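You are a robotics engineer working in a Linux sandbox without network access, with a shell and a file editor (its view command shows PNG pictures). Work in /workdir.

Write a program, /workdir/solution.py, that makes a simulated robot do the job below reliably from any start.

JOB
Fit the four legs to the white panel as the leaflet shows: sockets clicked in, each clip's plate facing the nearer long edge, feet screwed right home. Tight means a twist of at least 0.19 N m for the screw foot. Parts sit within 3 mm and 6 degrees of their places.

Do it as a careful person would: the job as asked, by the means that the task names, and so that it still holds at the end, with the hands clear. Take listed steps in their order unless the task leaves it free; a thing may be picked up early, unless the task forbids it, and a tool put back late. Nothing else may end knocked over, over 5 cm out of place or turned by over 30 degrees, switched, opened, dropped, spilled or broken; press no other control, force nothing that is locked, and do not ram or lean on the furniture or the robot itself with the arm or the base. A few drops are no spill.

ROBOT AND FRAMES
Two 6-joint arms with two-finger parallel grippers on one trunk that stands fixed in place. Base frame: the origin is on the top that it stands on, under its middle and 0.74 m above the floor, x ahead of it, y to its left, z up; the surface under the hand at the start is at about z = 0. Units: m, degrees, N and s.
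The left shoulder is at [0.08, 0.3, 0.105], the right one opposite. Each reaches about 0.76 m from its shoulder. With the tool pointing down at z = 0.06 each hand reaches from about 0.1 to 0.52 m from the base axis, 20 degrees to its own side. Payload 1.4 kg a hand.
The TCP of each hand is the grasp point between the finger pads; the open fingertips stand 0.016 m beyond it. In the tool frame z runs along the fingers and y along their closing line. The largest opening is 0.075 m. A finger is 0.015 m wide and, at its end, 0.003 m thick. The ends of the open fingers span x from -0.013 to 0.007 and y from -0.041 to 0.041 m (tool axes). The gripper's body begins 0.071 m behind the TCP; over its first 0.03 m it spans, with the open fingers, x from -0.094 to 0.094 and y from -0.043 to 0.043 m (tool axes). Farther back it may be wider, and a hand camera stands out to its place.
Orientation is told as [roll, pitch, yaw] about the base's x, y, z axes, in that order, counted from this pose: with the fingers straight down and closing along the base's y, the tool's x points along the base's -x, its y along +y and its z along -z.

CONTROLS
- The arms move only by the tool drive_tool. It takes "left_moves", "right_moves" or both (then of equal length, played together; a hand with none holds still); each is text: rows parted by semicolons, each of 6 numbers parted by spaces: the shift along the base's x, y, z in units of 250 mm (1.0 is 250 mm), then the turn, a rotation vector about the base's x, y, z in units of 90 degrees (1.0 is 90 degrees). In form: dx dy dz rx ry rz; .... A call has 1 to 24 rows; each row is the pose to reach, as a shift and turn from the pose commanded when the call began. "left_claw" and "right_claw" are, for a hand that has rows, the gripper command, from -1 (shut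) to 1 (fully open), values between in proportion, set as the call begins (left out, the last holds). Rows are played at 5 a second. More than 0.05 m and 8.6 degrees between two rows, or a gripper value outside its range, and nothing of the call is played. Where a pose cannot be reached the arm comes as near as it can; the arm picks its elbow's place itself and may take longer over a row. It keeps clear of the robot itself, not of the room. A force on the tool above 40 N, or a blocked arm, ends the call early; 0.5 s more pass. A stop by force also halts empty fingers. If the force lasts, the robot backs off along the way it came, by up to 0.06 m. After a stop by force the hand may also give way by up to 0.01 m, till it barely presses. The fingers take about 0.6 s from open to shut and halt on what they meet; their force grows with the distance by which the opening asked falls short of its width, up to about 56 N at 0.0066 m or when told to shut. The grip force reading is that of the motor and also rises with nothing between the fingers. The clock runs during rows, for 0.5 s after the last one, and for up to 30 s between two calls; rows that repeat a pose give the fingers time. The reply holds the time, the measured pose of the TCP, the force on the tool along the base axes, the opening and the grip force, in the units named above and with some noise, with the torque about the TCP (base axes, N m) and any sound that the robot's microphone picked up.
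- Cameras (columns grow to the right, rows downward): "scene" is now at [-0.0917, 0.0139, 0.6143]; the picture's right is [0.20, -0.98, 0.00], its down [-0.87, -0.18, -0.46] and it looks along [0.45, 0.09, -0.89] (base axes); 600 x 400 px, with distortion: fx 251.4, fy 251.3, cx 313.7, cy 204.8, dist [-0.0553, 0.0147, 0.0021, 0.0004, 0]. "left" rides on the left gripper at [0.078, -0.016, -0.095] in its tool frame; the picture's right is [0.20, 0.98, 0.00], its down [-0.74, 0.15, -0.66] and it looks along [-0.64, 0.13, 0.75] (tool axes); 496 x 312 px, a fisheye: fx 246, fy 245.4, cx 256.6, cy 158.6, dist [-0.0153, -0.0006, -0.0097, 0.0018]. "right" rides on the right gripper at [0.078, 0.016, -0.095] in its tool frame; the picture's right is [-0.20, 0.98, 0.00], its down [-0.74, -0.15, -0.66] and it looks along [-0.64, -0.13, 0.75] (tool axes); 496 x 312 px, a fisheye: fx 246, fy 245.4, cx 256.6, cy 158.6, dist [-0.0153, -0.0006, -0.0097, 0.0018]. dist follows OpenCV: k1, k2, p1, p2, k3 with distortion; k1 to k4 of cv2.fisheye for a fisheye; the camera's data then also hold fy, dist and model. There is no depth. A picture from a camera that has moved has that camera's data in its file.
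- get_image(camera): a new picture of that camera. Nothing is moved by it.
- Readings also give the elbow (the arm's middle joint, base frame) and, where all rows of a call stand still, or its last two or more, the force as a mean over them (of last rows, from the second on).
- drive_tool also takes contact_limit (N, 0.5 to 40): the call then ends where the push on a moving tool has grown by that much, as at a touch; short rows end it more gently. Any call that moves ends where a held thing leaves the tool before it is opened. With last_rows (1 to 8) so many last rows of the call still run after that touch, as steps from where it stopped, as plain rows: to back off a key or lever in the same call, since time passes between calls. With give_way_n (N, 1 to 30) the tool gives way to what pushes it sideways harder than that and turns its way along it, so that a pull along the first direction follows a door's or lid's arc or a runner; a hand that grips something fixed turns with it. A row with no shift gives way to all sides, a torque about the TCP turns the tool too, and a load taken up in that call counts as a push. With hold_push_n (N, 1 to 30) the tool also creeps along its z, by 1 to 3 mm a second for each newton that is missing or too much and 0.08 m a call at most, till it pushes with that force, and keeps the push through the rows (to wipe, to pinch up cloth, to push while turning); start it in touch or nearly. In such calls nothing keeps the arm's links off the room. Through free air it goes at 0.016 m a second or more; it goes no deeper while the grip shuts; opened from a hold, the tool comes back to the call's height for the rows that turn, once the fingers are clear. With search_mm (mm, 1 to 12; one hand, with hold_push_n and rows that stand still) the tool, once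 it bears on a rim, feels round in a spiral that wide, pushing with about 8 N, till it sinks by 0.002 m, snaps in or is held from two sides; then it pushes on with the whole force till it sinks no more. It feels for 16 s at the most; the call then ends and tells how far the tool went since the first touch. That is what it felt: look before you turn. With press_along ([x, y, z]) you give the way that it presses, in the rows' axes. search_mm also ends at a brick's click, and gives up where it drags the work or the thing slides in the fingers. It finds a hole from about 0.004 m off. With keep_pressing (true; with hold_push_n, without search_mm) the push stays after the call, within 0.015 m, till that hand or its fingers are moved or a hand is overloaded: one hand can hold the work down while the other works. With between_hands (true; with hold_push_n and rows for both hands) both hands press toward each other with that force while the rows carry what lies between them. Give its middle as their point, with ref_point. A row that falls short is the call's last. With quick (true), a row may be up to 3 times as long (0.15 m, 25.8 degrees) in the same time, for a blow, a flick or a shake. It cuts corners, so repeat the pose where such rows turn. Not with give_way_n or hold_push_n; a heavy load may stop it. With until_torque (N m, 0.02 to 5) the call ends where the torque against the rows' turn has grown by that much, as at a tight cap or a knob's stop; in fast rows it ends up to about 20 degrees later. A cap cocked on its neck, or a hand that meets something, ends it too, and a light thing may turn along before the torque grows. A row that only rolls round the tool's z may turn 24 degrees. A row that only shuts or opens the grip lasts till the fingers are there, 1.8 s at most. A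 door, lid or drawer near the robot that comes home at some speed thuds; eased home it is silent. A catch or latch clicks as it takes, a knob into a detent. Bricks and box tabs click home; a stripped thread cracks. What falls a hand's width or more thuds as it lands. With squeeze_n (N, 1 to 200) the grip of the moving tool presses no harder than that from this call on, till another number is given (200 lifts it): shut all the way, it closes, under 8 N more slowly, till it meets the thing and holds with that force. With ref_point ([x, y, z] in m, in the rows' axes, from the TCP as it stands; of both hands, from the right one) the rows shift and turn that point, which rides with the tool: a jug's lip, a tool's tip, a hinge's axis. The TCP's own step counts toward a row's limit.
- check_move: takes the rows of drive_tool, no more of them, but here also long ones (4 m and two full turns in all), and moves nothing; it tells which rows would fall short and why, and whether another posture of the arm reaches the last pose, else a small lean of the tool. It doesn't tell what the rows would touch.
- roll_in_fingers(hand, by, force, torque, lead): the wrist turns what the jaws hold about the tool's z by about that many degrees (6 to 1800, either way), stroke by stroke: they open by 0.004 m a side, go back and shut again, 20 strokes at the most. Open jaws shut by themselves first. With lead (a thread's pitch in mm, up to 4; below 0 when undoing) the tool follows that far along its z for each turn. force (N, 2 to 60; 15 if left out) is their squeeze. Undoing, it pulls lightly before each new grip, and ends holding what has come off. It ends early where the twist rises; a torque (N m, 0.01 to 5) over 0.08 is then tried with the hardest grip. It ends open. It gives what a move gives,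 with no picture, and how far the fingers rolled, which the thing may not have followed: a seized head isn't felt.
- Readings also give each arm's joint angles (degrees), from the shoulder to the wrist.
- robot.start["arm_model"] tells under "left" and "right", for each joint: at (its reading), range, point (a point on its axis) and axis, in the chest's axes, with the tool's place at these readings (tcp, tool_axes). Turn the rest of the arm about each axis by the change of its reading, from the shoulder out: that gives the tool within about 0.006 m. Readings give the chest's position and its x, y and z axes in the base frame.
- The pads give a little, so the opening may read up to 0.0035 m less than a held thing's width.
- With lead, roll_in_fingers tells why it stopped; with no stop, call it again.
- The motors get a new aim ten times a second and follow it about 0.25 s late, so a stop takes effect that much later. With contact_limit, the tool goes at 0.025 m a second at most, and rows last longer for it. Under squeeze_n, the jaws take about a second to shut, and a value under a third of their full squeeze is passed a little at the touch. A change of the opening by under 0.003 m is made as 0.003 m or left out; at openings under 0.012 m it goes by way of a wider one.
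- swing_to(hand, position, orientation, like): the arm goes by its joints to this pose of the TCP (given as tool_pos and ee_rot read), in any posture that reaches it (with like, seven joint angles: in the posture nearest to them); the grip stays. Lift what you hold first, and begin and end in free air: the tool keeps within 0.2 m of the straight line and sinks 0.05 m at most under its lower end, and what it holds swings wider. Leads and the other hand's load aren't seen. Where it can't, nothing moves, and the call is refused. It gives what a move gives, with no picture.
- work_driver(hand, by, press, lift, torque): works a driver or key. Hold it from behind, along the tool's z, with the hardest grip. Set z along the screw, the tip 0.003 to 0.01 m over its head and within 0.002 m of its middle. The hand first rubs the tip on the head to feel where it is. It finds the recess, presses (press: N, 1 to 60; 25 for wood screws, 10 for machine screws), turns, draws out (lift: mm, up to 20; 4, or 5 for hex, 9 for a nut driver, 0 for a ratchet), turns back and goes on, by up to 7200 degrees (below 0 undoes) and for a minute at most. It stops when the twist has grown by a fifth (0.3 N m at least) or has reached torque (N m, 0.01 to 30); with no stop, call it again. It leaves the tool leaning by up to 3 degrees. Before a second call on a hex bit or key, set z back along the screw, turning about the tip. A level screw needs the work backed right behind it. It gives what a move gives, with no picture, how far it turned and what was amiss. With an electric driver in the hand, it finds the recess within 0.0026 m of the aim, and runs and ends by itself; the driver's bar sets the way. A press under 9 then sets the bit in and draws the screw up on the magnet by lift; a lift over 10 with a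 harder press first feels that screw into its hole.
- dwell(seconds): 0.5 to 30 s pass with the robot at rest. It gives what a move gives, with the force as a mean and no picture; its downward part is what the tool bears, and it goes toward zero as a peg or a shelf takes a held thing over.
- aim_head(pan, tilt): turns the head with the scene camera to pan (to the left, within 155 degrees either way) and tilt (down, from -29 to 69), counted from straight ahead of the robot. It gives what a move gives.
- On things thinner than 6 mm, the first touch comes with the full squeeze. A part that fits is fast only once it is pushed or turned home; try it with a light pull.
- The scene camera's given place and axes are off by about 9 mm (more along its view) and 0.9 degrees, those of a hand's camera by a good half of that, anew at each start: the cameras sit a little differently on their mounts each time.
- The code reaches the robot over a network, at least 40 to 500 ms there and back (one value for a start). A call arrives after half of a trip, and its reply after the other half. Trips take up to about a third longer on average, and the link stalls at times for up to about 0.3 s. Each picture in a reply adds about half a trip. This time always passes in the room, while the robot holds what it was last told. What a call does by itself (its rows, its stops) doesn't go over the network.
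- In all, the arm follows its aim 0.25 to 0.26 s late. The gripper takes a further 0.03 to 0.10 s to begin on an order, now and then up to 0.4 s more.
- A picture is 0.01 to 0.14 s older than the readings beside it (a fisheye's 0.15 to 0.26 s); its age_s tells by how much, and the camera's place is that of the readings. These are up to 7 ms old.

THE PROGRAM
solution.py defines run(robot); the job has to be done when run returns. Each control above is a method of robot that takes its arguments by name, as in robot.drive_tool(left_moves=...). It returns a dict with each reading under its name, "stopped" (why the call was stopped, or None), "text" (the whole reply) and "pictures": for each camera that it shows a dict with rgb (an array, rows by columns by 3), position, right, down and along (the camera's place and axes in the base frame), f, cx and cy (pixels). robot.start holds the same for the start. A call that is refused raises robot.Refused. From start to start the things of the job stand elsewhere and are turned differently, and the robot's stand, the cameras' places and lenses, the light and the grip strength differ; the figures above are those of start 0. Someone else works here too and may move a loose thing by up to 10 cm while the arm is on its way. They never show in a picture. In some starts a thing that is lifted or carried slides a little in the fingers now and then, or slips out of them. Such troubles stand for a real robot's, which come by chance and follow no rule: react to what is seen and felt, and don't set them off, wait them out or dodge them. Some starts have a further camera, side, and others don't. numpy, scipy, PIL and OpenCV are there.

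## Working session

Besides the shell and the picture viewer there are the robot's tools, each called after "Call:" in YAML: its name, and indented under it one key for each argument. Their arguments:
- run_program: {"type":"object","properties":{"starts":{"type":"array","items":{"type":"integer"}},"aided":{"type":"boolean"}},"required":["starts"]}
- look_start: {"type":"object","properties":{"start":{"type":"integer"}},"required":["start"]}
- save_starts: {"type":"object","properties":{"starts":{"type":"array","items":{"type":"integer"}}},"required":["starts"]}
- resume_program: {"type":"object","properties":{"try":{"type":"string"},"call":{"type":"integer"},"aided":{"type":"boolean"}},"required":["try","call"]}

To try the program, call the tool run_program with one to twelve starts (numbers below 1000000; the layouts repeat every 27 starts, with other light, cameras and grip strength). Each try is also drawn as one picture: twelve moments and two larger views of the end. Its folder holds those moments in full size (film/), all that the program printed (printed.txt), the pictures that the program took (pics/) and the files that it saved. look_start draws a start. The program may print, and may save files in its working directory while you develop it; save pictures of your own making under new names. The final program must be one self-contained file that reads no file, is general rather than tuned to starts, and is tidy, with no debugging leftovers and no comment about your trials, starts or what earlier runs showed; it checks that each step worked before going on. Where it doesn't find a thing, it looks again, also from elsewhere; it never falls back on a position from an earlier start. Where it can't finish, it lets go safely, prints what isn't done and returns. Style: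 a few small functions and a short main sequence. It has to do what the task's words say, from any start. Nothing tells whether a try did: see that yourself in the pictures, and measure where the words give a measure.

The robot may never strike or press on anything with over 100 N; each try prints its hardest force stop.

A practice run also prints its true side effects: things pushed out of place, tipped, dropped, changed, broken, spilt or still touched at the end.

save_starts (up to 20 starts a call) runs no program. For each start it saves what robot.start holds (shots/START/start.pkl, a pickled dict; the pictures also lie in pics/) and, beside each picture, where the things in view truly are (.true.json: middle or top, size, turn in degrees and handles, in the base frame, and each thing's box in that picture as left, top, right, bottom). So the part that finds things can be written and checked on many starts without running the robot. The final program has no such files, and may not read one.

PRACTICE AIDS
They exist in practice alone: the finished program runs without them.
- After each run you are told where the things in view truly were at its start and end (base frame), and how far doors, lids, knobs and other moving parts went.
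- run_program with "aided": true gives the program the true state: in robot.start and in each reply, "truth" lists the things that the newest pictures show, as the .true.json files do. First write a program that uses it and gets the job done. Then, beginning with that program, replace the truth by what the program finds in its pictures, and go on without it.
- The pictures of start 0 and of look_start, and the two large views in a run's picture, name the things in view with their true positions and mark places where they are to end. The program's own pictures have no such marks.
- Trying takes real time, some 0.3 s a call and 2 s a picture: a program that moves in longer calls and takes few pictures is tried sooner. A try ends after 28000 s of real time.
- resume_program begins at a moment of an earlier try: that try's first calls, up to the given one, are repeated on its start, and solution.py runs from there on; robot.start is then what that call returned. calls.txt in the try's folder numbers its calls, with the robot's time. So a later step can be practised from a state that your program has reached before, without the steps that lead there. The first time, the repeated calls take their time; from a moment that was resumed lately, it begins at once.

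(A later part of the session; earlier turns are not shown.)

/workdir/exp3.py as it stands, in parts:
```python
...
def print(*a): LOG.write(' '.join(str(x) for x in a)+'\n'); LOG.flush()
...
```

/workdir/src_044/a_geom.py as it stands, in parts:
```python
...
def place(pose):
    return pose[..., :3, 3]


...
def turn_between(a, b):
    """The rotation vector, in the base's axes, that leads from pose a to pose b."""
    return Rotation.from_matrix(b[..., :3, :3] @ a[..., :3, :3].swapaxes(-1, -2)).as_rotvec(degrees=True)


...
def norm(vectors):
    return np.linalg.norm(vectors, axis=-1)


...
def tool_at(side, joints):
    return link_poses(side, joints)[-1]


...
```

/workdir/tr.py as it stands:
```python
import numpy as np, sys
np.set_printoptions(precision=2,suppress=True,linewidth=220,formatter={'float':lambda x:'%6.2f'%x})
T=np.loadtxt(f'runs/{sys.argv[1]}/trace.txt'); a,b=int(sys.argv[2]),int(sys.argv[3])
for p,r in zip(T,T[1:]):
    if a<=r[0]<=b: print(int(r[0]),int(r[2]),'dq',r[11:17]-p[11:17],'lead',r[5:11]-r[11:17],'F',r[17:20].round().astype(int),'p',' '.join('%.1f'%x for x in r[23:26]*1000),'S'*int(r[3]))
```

```bash
cd /workdir; cat > t83.py <<'EOF'
from off import *
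import glob,sys
for d in sorted(glob.glob(f'runs/{sys.argv[1]}_start*')):
    T=np.loadtxt(d+'/trace.txt'); A=tool_at('left',T[:,5:11]); Q=tool_at('left',T[:,11:17])
    D=norm(place(A)-place(Q)); R=norm(turn_between(A,Q)); F=norm(T[:,17:20])
    drop=[i for i in range(1,len(T)-1) if F[i-1]>20 and F[i]<0.45*F[i-1] and D[i]>0.8*D[i-1] and D[i-1]>0.04]
    ok=[i for i in range(1,len(T)-1) if F[i]>25 and F[i+1]>25]
    print(d[-3:],'max kept %.4f %.1f'%(D[ok].max(),R[ok].max()),' drops',['%d: %.4f %.4f %.1f'%(T[i,0],D[i-2],D[i-1],R[i-1]) for i in drop])
EOF
python t83.py 048; grep -h '!!' runs/048_start3{36,45,48,49}/log.txt | grep -v heard | cut -c1-250; head -c 1500 runs/048_start344/calls.txt | head -3; grep "^138[2-4] " runs/048_start344/calls.txt
```

```text
340 !! drive_tool stopped in row 5 (left hand): the arm was blocked; the commanded pose is now the measured one
357 !! drive_tool stopped in row 2 (left hand): the arm was blocked; the commanded pose is now the measured one
416 !! drive_tool stopped in row 2 (left hand): the arm was blocked; the commanded pose is now the measured one
352 !! drive_tool stopped in row 5 (left hand): the arm was blocked; the commanded pose is now the measured one
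1539 !! drive_tool stopped in row 1 (right hand): the arm was blocked; the commanded pose is now the measured one
1634 !! drive_tool stopped in row 16 (right hand): the arm was blocked; the commanded pose is now the measured one
1741 !! drive_tool stopped in row 15 (right hand): the arm was blocked; the commanded pose is now the measured one
1844 !! drive_tool stopped in row 16 (right hand): the arm was blocked; the commanded pose is now the measured one
1968 !! drive_tool  right hand out of reach, approached as far as the arm can: row 11 (row 11: joint 4 at its end (1 is at the shoulder); short by 0.001 m and 4.0 degrees
1573 !! drive_tool stopped in row 1 (left hand): the arm was blocked; the commanded pose is now the measured one
1 1.0 s drive_tool
2 2.1 s drive_tool
3 4.3 s drive_tool
1382 1633.1 s drive_tool
1383 1634.4 s drive_tool
1384 1634.5 s get_imageTraceback (most recent call last):
  File "/workdir/t83.py", line 8, in <module>
    print(d[-3:],'max kept %.4f %.1f'%(D[ok].max(),R[ok].max()),' drops',['%d: %.4f %.4f %.1f'%(T[i,0],D[i-2],D[i-1],R[i-1]) for i in drop])
                                       ~~~~~~~~~^^
    return umr_maximum(a, axis, None, out, keepdims, initial, where)
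ValueError: zero-size array to reduction operation maximum which has no identity
```

```bash
cd /workdir; sed -i 's/ok=\[i for i in range(1,len(T)-1) if F\[i\]>25 and F\[i+1\]>25\]/ok=[0]+[i for i in range(1,len(T)-1) if F[i]>25 and F[i+1]>25]/' t83.py; python t83.py 048;  python tr.py 048_start336 334 342; python tr.py 048_start349 1566 1575; python tr.py 048_start348 1530 1540
```

```text
324 max kept 0.0016 0.5  drops []
325 max kept 0.0843 20.1  drops []
328 max kept 0.0843 21.0  drops []
336 max kept 0.1741 37.6  drops ['340: 0.1004 0.1267 26.9', '357: 0.1589 0.1728 37.4', '416: 0.1303 0.1604 34.1', '490: 0.1023 0.1314 27.6']
339 max kept 0.0885 20.0  drops []
343 max kept 0.0846 23.1  drops []
344 max kept 0.1054 22.2  drops ['1383: 0.1033 0.1055 16.6']
345 max kept 0.1724 37.9  drops ['352: 0.0995 0.1278 28.0']
346 max kept 0.0857 23.4  drops []
347 max kept 0.1055 21.9  drops ['1249: 0.1036 0.1037 16.9']
348 max kept 0.1006 25.7  drops ['1539: 0.1007 0.1124 16.4', '1634: 0.0022 0.1012 21.6', '1741: 0.0017 0.1002 21.1', '1844: 0.0011 0.1013 21.2', '1953: 0.1003 0.1123 16.4']
349 max kept 0.1067 21.9  drops ['1573: 0.1059 0.1068 16.6']
334 1 dq [  0.11   0.16   0.58  -1.09   0.23  -0.08] lead [  0.16   0.30   0.43  -0.61   0.08   0.18] F [-1  0  1] p 401.1 155.2 55.8 
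335 1 dq [  0.21   0.11   0.46  -0.66   0.06   0.15] lead [  0.14   0.41   0.27  -0.28   0.02   0.03] F [0 0 1] p 401.0 155.3 53.6 
336 1 dq [  0.07   0.05   0.04  -0.31   0.01   0.00] lead [  0.25   0.67   0.54  -0.34   0.01   0.03] F [ 0 -1  1] p 402.0 155.4 53.6 
337 7 dq [  0.11   0.10   0.09   0.23  -0.05  -0.05] lead [ -0.14   2.50   2.44   6.59  -1.54   0.03] F [2 0 9] p 401.0 156.5 52.1 
338 6 dq [  0.01   0.25  -0.15   0.71  -0.18   0.04] lead [ -0.06   4.41   4.66  11.41  -2.69  -0.05] F [ 1  0 16] p 399.1 157.6 50.1 
339 5 dq [  0.04   0.63   0.34   0.18  -0.12   0.05] lead [ -0.10   5.54   5.61  15.48  -3.69  -0.02] F [ 3 -1 20] p 396.5 159.2 44.0 
340 5 dq [ -0.01  -0.38  -0.15  -3.07   0.93  -0.13] lead [ -0.07   8.00   7.45  21.79  -5.70   0.23] F [0 0 0] p 407.3 153.1 52.8 S
342 12 dq [ -0.16   0.19  -0.07   1.03  -0.45   0.08] lead [  0.15   3.76   3.74   9.91  -1.90  -0.02] F [ 0  0 14] p 404.6 155.2 50.3 
1566 1 dq [  0.32  -0.02   0.06  -0.35   1.67   3.88] lead [  1.28   8.87   6.94  -1.91  -4.38   2.47] F [-7 -1 31] p 406.6 61.3 123.6 
1567 1 dq [  0.20  -0.45   0.77  -0.85   1.38   3.61] lead [  1.42   9.24   6.79  -1.31  -4.48   3.01] F [-8 -1 32] p 406.5 61.5 123.5 
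1568 1 dq [  0.45   0.04  -0.05  -0.08   1.81   3.79] lead [  1.31   9.10   7.25  -1.46  -5.00   3.35] F [-7 -2 34] p 406.9 62.3 123.6 
1569 1 dq [  0.35  -0.44   0.71  -0.71   1.79   3.91] lead [  1.30   9.17   6.54  -1.20  -5.43   3.54] F [-7 -1 33] p 406.9 62.7 123.6 
1570 1 dq [  0.49  -0.26   0.48  -0.40   2.02   4.03] lead [  1.15   9.25   5.99  -1.06  -6.09   3.62] F [-7 -1 30] p 407.1 63.6 123.5 
1571 1 dq [  0.35   0.07  -0.03   0.02   1.78   3.80] lead [  1.14   9.63   6.21  -0.76  -6.63   3.96] F [-8 -2 32] p 407.3 63.9 123.4 
1572 1 dq [  0.30   0.05  -0.07   0.14   1.65   3.95] lead [  1.18   9.78   6.09  -0.77  -6.98   4.14] F [-8  0 30] p 407.5 64.1 123.5 
1573 1 dq [  0.37  -0.69  -1.72   1.11   2.31   3.31] lead [  1.14  11.00   7.63  -1.45  -8.10   4.99] F [-1  0  8] p 408.1 61.9 136.5 S
1575 1 dq [ -0.05  -0.09  -0.12   0.10  -0.01  -0.05] lead [  0.03  -0.00   0.01  -0.01   0.07  -0.06] F [-1  0  3] p 407.9 61.8 137.7 
1530 5 dq [  0.05   0.36   0.17   0.14   0.24  -0.15] lead [  0.10   5.50   3.13   3.30   2.75   0.15] F [ 1  0 18] p 396.0 -4.7 134.1 
1531 18 dq [  7.86   0.62  -1.24   1.38  43.24 122.69] lead [  0.21   6.06   2.09   3.91  -2.24   0.85] F [-2 -1 16] p 390.3 1.9 133.6 
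1532 4 dq [ -0.03  -0.19  -0.40   0.19   0.63   0.61] lead [  0.15   1.33  -0.63   1.12   0.00   0.24] F [-1 -1  2] p 392.0 1.3 137.0 
1533 1 dq [  0.03   0.03  -0.05   0.03   0.01   0.03] lead [  0.13   1.30  -0.59   1.09  -0.00   0.21] F [ 0 -2  0] p 392.0 1.3 137.2 
1534 12 dq [ -5.58  -9.71  16.01 -18.94 -31.28 -83.18] lead [ -0.02   0.71  -0.61   0.45  -0.09  -0.05] F [-1  1 -1] p 392.6 -3.1 138.8 
1535 1 dq [ -0.35   0.51  -0.37   0.31  -0.28  -0.13] lead [  0.07   0.90  -0.84   0.58  -0.04  -0.15] F [-2  0 -2] p 394.3 -4.3 136.9 
1536 1 dq [ -0.06   0.08  -0.12   0.10  -0.16  -0.33] lead [  0.14   0.82  -0.72   0.48   0.13   0.18] F [-1 -1  1] p 394.6 -4.4 136.9 
1537 8 dq [  0.29   0.60   0.45   0.68   0.08   0.10] lead [  0.24   7.53   5.23   8.57   2.05   0.31] F [ 1  1 24] p 391.6 -7.0 129.5 
1538 16 dq [ -2.55   9.45 -14.25  10.10  -3.33  -0.90] lead [ -1.80   9.68   5.99  -1.97   9.22  -2.67] F [-10   0  30] p 406.6 -6.5 124.6 
1539 1 dq [ -0.00  -1.37  -0.40  -0.04  -0.71   0.37] lead [ -1.50  10.80   7.50  -2.29  11.32   1.07] F [-1 -1  4] p 405.4 -4.3 137.1 S
```

```bash
cd /workdir && cp -r src src_048 && wc -l src/*.py && cat src/c_arm.py
```

```text
  118 src/a_geom.py
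   76 src/b_view.py
  162 src/c_arm.py
  112 src/d_room.py
  152 src/e_cal.py
  156 src/f_parts.py
   92 src/g_grasp.py
   92 src/h_survey.py
   88 src/i_bench.py
   62 src/j_plan.py
  149 src/k_carry.py
  127 src/l_fit.py
  164 src/m_screw.py
   66 src/y_main.py
   61 src/z_debug.py
 1677 total
# ---------------------------------------------------------------- the arms

OPEN = 0.075
FINGER = [(0.016, -0.001, 0.003), (0, -0.015, 0.005), (-0.02, -0.035, 0.011), (-0.04, -0.06, 0.018),
          (-0.055, -0.095, 0.026), (-0.085, -0.095, 0.028)]  # cross sections: z, back edge, thickness
STIFFNESS = np.array([80, 80, 80, 10, 10, 10])  # N m per radian
FRICTION = np.array([0.2, 0.35, 0.5, 0.3, 0.3, 0.3])  # how far each joint trails its aim
BACKLASH = np.array([0.14, 0.01, 0.01, 0.02, 0.05, 0.05])  # play that the readings do not show
SMALL_TURNS = turn(*np.transpose(sorted(lattice(*[np.arange(-7.5, 8, 1.5)] * 3), key=norm)))


def box(xs, ys, zs):
    return lattice(xs, ys, zs)


def hand_blocks(width):
    """The fingers and their slide as convex blocks in the tool's frame."""
    blocks = [box([-0.095, 0.007], [-0.045, 0.045], [-0.085, -0.07])]
    for side in (-1, 1):
        cuts = [box([back, 0.007], side * (width / 2 + np.array([0, thick])), [z]) for z, back, thick in FINGER]
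        blocks += [np.vstack(pair) for pair in zip(cuts, cuts[1:])]
    return blocks


def gravity_load(joints):
    """The torque that the arm's own weight puts on each joint."""
    shoulder, elbow, wrist = np.moveaxis(np.sin(np.radians(np.cumsum(joints[..., 1:4], -1) - [0, 14, 0])), -1, 0)
    loads = np.cumsum([1.6 * wrist, 5.1 * elbow, 8.4 * shoulder], 0)[::-1]
    return np.stack([0 * wrist, *loads, 0 * wrist, 0 * wrist], -1)


class Arm:
    """One arm. Its poses are true ones: the readings corrected by the calibration."""

    def __init__(self, robot, side):
        self.robot, self.side, self.sign = robot, side, np.sign(SHOULDERS[side][1])
        self.offsets, self.sag, self.play = np.zeros((3, 6))
        self.joints = self.held = None
        self.base, self.clicks, self.adrift = np.eye(4), 0, False
        self.read(robot.start)
        self.aim = self.joints
        self.mount = self.given_mount = inv(tool_at(side, self.joints)) @ given_pose(robot.start['pictures'][side])

    def read(self, reply):
        reading = shift(*reply[self.side + '_tool_pos'])
        reading[:3, :3] = Rotation.from_euler('xyz', reply[self.side + '_ee_rot'], degrees=True).as_matrix()
        joints = joints_for(self.side, reading @ FINGERS_DOWN)
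        if self.joints is not None:
            self.play = np.clip(self.play + joints - self.joints, -BACKLASH, BACKLASH)
        self.joints, self.reply = joints, reply
        self.width = reply[self.side + '_grip_width']
        self.force, self.torque = (np.array(reply[self.side + name]) for name in ('_wrist_force', '_torque'))
        heard = ' '.join(line for line in reply['text'].splitlines() if line.startswith('heard'))
        self.clicks += ('snap' in heard) - ('pop' in heard)
        return reply

    def links(self, joints):
        return [self.base @ link for link in link_poses(self.side, joints + self.offsets + self.sag * gravity_load(joints))]

    def true_tool(self, joints):
        return self.links(joints)[-1]

    @property
    def tool(self):
        return self.true_tool(self.joints - self.play)

    def readings_for(self, tool):
        joints = joints_for(self.side, inv(self.base) @ tool) - self.offsets
        return joints - self.sag * gravity_load(joints - self.sag * gravity_load(joints))

    def drive(self, aims, width=None, **options):
        """One call through the given joint aims; tells whether it got to the end."""
        start, poses = tool_at(self.side, self.aim), tool_at(self.side, np.array(aims))
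        rows = np.hstack([(place(poses) - place(start)) / 0.25, turn_between(start, poses) / 90])
        options[self.side + '_moves'] = '; '.join(' '.join('%.6f' % value for value in row) for row in rows)
        if width is not None:
            options[self.side + '_claw'] = float(np.clip(2 * width / OPEN - 1, -1, 1))
        self.aim = aims[-1]
        reply = self.read(self.robot.drive_tool(**options))
        TRACE(self, len(aims))
        short = bool(reply['stopped']) or 'out of reach' in reply['text']
        if short or self.adrift:
            self.anchor()
        return not short

    def anchor(self):
        """After a stop the robot's aim is unknown, until a swing to where the arm stands sets it anew."""
        position, orientation, like = (list(self.reply[self.side + name]) for name in ('_tool_pos', '_ee_rot', '_joint angles'))
        try:
            self.adrift = bool(self.read(self.robot.swing_to(hand=self.side, position=position, orientation=orientation, like=like))['stopped'])
        except self.robot.Refused as trouble:
            DEBUG('!! anchor refused', trouble)
            self.adrift = True
        self.aim = self.joints

    def follow(self, path, step=0.04):
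        """Goes through a list of joint angles; tells whether it got to the end."""
        if joint_room(np.array(path)).min() < -6:
            raise Failed('a pose is out of the %s arm\'s reach' % self.side)
        corners = np.vstack([self.aim, np.clip(path, *JOINT_RANGE)])
        fine = np.vstack([np.linspace(a, b, 40) for a, b in zip(corners, corners[1:])])
        poses = tool_at(self.side, fine)
        steps = np.maximum(norm(np.diff(place(poses), axis=0)) / step, norm(turn_between(poses[:-1], poses[1:])) / 7)
        way = np.r_[0, np.cumsum(steps)]
        marks = np.linspace(0, way[-1], int(way[-1]) + 2)[1:]
        aims = np.transpose([np.interp(marks, way, column) for column in fine.T])
        return all(self.drive(aims[first:first + 24]) for first in range(0, len(aims), 24))

    def step_to(self, tool):
        """A short move that allows for the joints' friction. At the end of a joint's range the tool leans a little."""
        goals = self.readings_for(tool @ SMALL_TURNS)
        error = goals[(joint_room(goals) > 1).argmax()] - (self.joints - self.play)
        way = np.sign(error) * (abs(error) > 0.06)
        return self.follow([self.aim + way * (abs(error) + np.maximum(0, 0.6 * FRICTION - way * (self.aim - self.joints)))])

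    def slide_to(self, tool, step=0.012):
        """Goes straight to a pose, step by step; tells whether nothing held it up."""
        start, way, turned = self.tool, place(tool) - place(self.tool), turn_between(self.tool, tool)
        for part in np.linspace(0, 1, 2 + int(max(norm(way) / step, norm(turned) / 4)))[1:]:
            pose = turn(*part * turned) @ start
            pose[:3, 3] = place(start) + part * way
            stepped = self.step_to(pose)
            lag, push = np.array([place(pose) - place(self.tool), -self.force]) @ way / (norm(way) + 1e-9)
            if not stepped or lag > (0.0015 if push > 18 else 0.004 + step / 5):
                return False
        return True

    def settle(self, tool, within=0.0007, tries=6):
        for _ in range(tries):
            if norm(place(self.tool) - place(tool)) < within and norm(turn_between(self.tool, tool)) < 1:
                break
            self.step_to(tool)

    def lead(self, joints, point, force, moment=0):
        """How far the aims must lead the joints for a force at a point, and a moment."""
        links = self.links(joints)
        pivots = [SHOULDERS[self.side]] + [place(link) for link in links]
        return np.degrees(np.stack([(link[..., :3, axis] * (np.cross(point - pivot, force) + moment)).sum(-1)
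                                    for link, pivot, axis in zip(links, pivots, (2, 1, 1, 1, 0, 2))], -1) / STIFFNESS)

    def push(self, force):
        """Presses the held part down from where it stands."""
        return self.follow([self.joints + self.lead(self.joints, place(self.tool @ self.held.pose), [0, 0, -force])], 0.008)

    def grip(self, width, squeeze=200):
        self.drive([self.aim], width, squeeze_n=squeeze)

    def hide_in(self, view):
        for block in hand_blocks(self.width):
            view.hide(apply(self.tool, block))

    def look(self, whole=False):
        """A view from the hand's camera; the fingers are ruled out unless the whole is asked for."""
        self.drive([self.aim])
        view = View(self.robot.get_image(camera=self.side)['pictures'][self.side], self.tool @ self.mount)
        view.joints = self.joints - self.play
        view.tool, view.width = self.tool, self.width  # DEBUG
        if not whole:
            self.hide_in(view)
        return view
```

```bash
cd /workdir && cat src/m_screw.py src/g_grasp.py
```

```text
# ---------------------------------------------------------------- screwing a foot home

HOME = 0.0775  # the lower end of a foot that is home, over the panel
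THREAD = 1150  # degrees that run a foot down, with some to spare
TIGHT = 0.19 + 0.03  # as the wrist feels it, with its own friction
WAYS = 0, -30, 30, -60, 60, -90, 90  # to wedge a tube, counted from the clip's plate


class Twister:
    """A hand at a leg's foot. The tube stands loose in its socket, and only friction keeps it from turning along:
    pressing down is enough to run the foot in, and for the last twist the tube is also tipped and wedged over, best
    toward the clip's plate. Tipped away from the plate, it takes the clip along."""

    def __init__(self, bench, leg):
        self.hole, self.parts = bench.hole(leg), bench.legs[leg]
        self.angle = self.give = self.tilt = self.way = self.wedge = 0
        self.arm, self.half, self.wedging_way, self.grasp, self.above = self.choose_grasp(bench)

    def choose_grasp(self, bench):
        """The arm, half of its stroke, the way to wedge the tube, the grasp and the pose from which it is reached."""
        def risks_over(half, tilt=0, way=0, lift=0, force=NO_FORCE):
            risk = grasp_risks(arm, 'foot', self.foot(0, tilt, way), blocks, lift, 0, (self.hole @ turn(z=way))[:3, :3] @ force)
            return [ndimage.maximum_filter1d(risk, 2 * k + 1, mode='wrap') for k in half]

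        entry = np.searchsorted(LEANS, np.maximum(LEANS, 15))  # an upright hand cannot rise far near the shoulder
        choices = []
        for arm in bench.arms:
            blocks = bench.blocks(arm, self.parts['foot'])
            always = np.maximum(risks_over([0], lift=0.035)[0][entry], *risks_over([2], 6, 180, force=10 * DOWN))
            turning = risks_over(range(7), force=18 * DOWN)
            for way in WAYS:
                wedging, = risks_over([2], 6, way, force=[9.5, 0, -36])
                for half in 3, 4, 5, 6:
                    risk = np.max([always, wedging, turning[half]], 0) + 24 / half + abs(way) / 30
                    choices.append((risk.min(), arm, 10 * half, way, *np.unravel_index(risk.argmin(), risk.shape)))
        risk, arm, half, way, lean, spin = min(choices, key=lambda choice: choice[0])
        if risk == np.inf:
            raise Failed('a foot cannot be turned')
        DEBUG('screw', 'risk', risk - 240 / half, arm.side, 'half', half, 'way', way, 'lean', LEANS[lean], arm.readings_for(self.foot(0) @ grasps('foot')[lean, spin]).round())
        return arm, half, way, grasps('foot')[lean, spin], shift(z=0.035) @ self.foot(0) @ grasps('foot')[entry[lean], spin]

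    def foot(self, angles, tilt=0, way=0):
        """The foot's pose, with the tube tipped over its lower edge some way round from the nearer long edge."""
        edge = turn(z=way) @ shift(0.016, 0, SEAT['tube'])
        return self.hole @ edge @ turn(y=tilt) @ inv(edge) @ shift(z=HOME - 0.0015) @ turn(z=angles)

    def go(self, end, push=0, step=0.04):
        """Turns the hand about the leg, pressing on the foot."""
        feet = self.foot(np.linspace(self.angle, end, 2 + int(abs(end - self.angle) / 10))[1:], self.tilt, self.way)
        joints, self.angle = self.arm.readings_for(feet @ self.grasp), end
        force, moment = [[self.wedge, 0, -push], [0, 0.02 * self.wedge, 0]] @ (self.hole @ turn(z=self.way))[:3, :3].T
        if not self.arm.follow(joints + self.give + self.arm.lead(joints, place(feet @ shift(z=0.031)), force, moment), step):
            raise Failed('the hand was stopped while it turned a foot')

    def twist(self):
        """The twist that the hand feels about the foot."""
        cap = place(self.arm.tool @ inv(self.grasp) @ shift(z=0.031))
        return (self.arm.torque + np.cross(place(self.arm.tool) - cap, self.arm.force))[2]

    def take(self, angle, push):
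        """Grips the foot with the hand turned by an angle, and presses on it."""
        self.go(angle)
        self.arm.settle(self.foot(angle) @ self.grasp, 0.0015, 2)
        self.arm.grip(0)
        if not holds(self.arm, 'foot'):
            raise Failed('the fingers missed a foot')
        self.go(angle, push, 0.015)

    def tip(self, push, tilt, way, wedge=0):
        self.give = self.arm.joints - self.arm.readings_for(self.foot(self.angle) @ self.grasp)
        self.tilt, self.way, self.wedge = tilt, way, wedge
        self.go(self.angle, push, 0.005)

    def release(self):
        """Lets go; a leg that was tipped is first pressed straight into the panel again."""
        if self.tilt:
            self.tilt = self.wedge = 0
            self.go(self.angle, PUSH, 0.01)
            DEBUG('   pressed', self.arm.force)
        self.give = 0
        self.go(self.angle, 2, 0.015)
        self.arm.grip(opening('foot'))

    def run_down(self):
        """One stroke; gives the degrees that the foot went."""
        self.take(self.half, 18)
        self.go(-self.half, 18)
        DEBUG('   stroke', self.twist(), self.arm.force, MM(place(self.arm.tool) - place(self.foot(self.angle) @ self.grasp)))
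        self.release()
        return 2 * self.half - 7

    def tighten(self, enough):
        """One stroke against the thread's end; gives the twist that the foot stood."""
        push, twists = PUSH, []
        self.take(22, 26)
        self.tip(push, 6, self.wedging_way, 9.5)
        for angle in range(18, -23, -4):
            push = np.clip(push + 0.6 * (PUSH - norm(self.arm.force)), 25, 42)
            self.go(angle, push)
            twists.append(self.twist())
            if sum(twists[-6:]) / 6 > enough:
                break
        DEBUG('   tighten', enough, push, np.mean(twists[-6:]), np.round(twists, 2), self.arm.force, MM(place(self.arm.tool) - place(self.foot(self.angle, 6, self.way) @ self.grasp)), LEG(self, True))
        self.release()
        return np.mean(twists[-6:])

    def find_clip(self):
        """Looks from both sides how far the clip's plate faces askew."""
        views = []
        for angle in sorted([-self.half, self.half], key=lambda angle: abs(angle - self.angle)):
            self.go(angle)
            views.append(self.arm.look())
        pose, score = find_fitted(views, self.parts, 'clip', [0.0015] * 3 + [1, 1, 6], range(-24, 13, 6))
        if score < 0.36:
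            pose, score = find_fitted(views, self.parts, 'clip', [0.0015] * 3 + [1, 1, 6], range(-177, 180, 6))
        DEBUG('  clip', score, yaw_of(inv(self.hole) @ pose), MM(place(pose) - place(self.parts['clip'].pose)), LEG(self))
        KEEP('clip', views, Part('clip', pose))
        if score < 0.25:
            raise Failed('a clip is not to be seen on its leg')
        return yaw_of(inv(self.hole) @ pose)

    def straighten_clip(self):
        """Turns the clip toward the edge, tipping the tube farther while it does not follow; gives what is left."""
        askew, tilt = self.find_clip(), 5.5
        for _ in range(8):
            if abs(askew) < 2.5:
                break
            before, start = askew, np.clip(askew / 2, -20, 20)
            self.take(start, 8.5)
            self.tip(10, tilt, askew + 180)
            self.go(-start, 10)
            DEBUG('   turn', start, tilt, self.twist(), self.arm.force, LEG(self, True))
            self.release()
            askew = self.find_clip()
            tilt = min(tilt + 0.4 * ((before - askew) / start < 0.8), 7.1)
        return askew


def screw_home(bench, leg):
    """Runs a foot down, tightens it, and turns the clip to face the edge."""
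    hand = Twister(bench, leg)
    arm = hand.arm
    bench.park(but=arm)
    arm.grip(opening('foot'))
    bench.travel(arm, arm.readings_for(hand.above))
    if not arm.slide_to(hand.foot(0) @ hand.grasp):
        raise Failed('the fingers met something at a foot')
    for margin in 0.03, 0.02, 0.01, 0:
        if bench.thread_left[leg] is not None:
            while bench.thread_left[leg] > 0:
                bench.thread_left[leg] -= hand.run_down()
            twist = hand.tighten(TIGHT + margin)
            bench.thread_left[leg] = None if twist > TIGHT + margin else 200 * (twist < 0.1)
    if bench.thread_left[leg] is not None:
        raise Failed('a foot does not come tight')
    hand.parts['foot'].pose = hand.hole @ shift(z=HOME)
    askew = hand.straighten_clip()
    hand.go(0)
    arm.slide_to(hand.above)
    if abs(askew) > 4.5:
        raise Failed('a clip stays askew')
    bench.finished.append(leg)


# ---------------------------------------------------------------- choosing a grasp

GRIP_WIDTH = {'socket': 0.039, 'tube': 0.032, 'clip': 0.041, 'foot': 0.051}
TIP_HEIGHT = {'socket': 0.023, 'tube': 0.075, 'clip': 0.006, 'foot': 0.028}  # of the fingertips on the part
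LEANS = np.arange(-45, 66, 5)
SPINS = np.arange(0, 360, 10)
LIFT = 0.045
BACK = 0.05
BEHIND_POLE = -105  # the left arm's swing from which the camera's pole is in its way
NO_FORCE, DOWN = np.array([[0, 0, 0], [0, 0, -1]])


class Part:
    def __init__(self, kind, pose, origin=None):
        self.kind, self.pose, self.origin = kind, pose, origin

    @property
    def middle(self):
        return place(self.pose @ shift(z=HEIGHT[self.kind] / 2))

    def blocks(self):
        if self.kind == 'clip':
            x, y, top = place(self.pose @ shift(0.028, 0, 0.018))
            return [block(x, y, top, 0.002, 0.022, yaw=yaw_of(self.pose)),
                    block(*place(self.pose @ shift(z=0.018)), radius=0.021)]
        lean = np.hypot(*self.pose[:2, 2])
        return [block(*place(self.pose @ shift(z=z)) + [0, 0, lean * radius], radius=radius)
                for (_, low), (radius, high), *_ in PROFILES[self.kind] for z in np.arange(high, low, -0.02 / (lean + 0.01))]

    def balls(self):
        ends = apply(self.pose, [[0, 0, min(0.016, HEIGHT[self.kind] / 2)], [0, 0, HEIGHT[self.kind] - 0.012]])
        return balls(*ends, {'clip': 0.034, 'tube': 0.018}.get(self.kind, 0.028), 5)

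    def hide_in(self, view, lowest=0):
        for piece in PROFILES[self.kind]:
            view.hide(apply(self.pose, np.vstack([circle(radius, max(z, lowest)) for radius, z in piece])))
        if self.kind == 'clip':
            view.hide(apply(self.pose, box([0.026, 0.03], [-0.022, 0.022], [0, 0.018])))


def grasps(kind):
    """Poses of the tool in a part's frame, by lean and by spin about its axis."""
    leans, spins = LEANS[:, None], SPINS[None]
    deeper = np.where(kind == 'tube', 0.01, 0.) + 0 * leans
    on_axis = shift(-0.002 + 0.004 * (leans < 0), 0, deeper - 0.015)
    return turn(z=spins) @ shift(z=TIP_HEIGHT[kind] + deeper) @ turn(y=-leans) @ FINGERS_DOWN @ on_axis


def opening(kind):
    return min(GRIP_WIDTH[kind] + 0.018, OPEN)


def backed(tool, by):
    return tool @ shift(z=-by)


def risks(arm, tools, blocks, width, force=NO_FORCE, slack=0):
    """How awkward it is to pass through each list of tool poses, and push at the first; inf where it cannot be done.
    Slack takes so many degrees and millimetres off the margins."""
    joints = arm.readings_for(np.stack(tools))
    able = joint_room(joints).min(0) > 3 - slack
    risk = np.full(able.shape, np.inf)
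    if able.any():
        joints = joints[:, able]
        pressing = joints[0] + arm.lead(joints[0], place(tools[0][able]), force)
        room = np.minimum(joint_room(joints).min(0), joint_room(pressing) + 2)
        free = np.minimum(clearance(arm, joints, blocks, width).min(0), self_gap(arm, pressing, width - 0.018))
        awkward = (joints[0, :, 4] / 50) ** 2 + (joints[0, :, 5] / 100) ** 2 + (np.ptp(joints, axis=0).max(1) / 40) ** 4
        awkward += 2 * (gravity_load(joints[0])[:, 1] < 0.5) + (norm(pressing - joints[0]) / 20) ** 2
        awkward += 8 * np.exp(-free / 0.004) + 4 * np.exp(-room / 5) + 3 * (arm.sign * joints[0, :, 0] < BEHIND_POLE)
        risk[able] = np.where((free > -0.001 * (1 + slack)) & (room > 3 - slack), awkward, np.inf)
    return risk


def grasp_risks(arm, kind, pose, blocks, lift=LIFT, back=BACK, force=NO_FORCE):
    """The risk of each grasp of a part at a pose, with the ways straight up and straight back from there."""
    tools = pose @ grasps(kind)
    aside = abs((SPINS + 90) % 180 - 90) * (kind == 'clip')  # the fingers must miss both a clip's plate and its gap
    risk = np.full(tools.shape[:2], np.inf)
    tools = tools[:, aside <= 20]
    way = [tools, shift(z=lift / 2) @ tools, shift(z=lift) @ tools] + [backed(tools, back / k) for k in (1, 2) if back]
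    risk[:, aside <= 20] = risks(arm, way, blocks, opening(kind), force)
    lowest = apply(pose @ grasps(kind), finger_balls(opening(kind))[:, :3])[..., 2].min(-1)
    dip = min(RACK_TOP, place(pose @ shift(z=TIP_HEIGHT[kind]))[2]) - lowest  # a low finger may meet a rack
    return risk + (aside / 25) ** 2 + ((LEANS[:, None] - 15) / 35) ** 2 + (dip.clip(0) / 0.006) ** 2


def paired(kind, pick, put):
    """The risks of picking a part up and putting it down; a round part may be put down at any spin."""
    return pick + (put if kind == 'clip' else put.min(1, keepdims=True))
```

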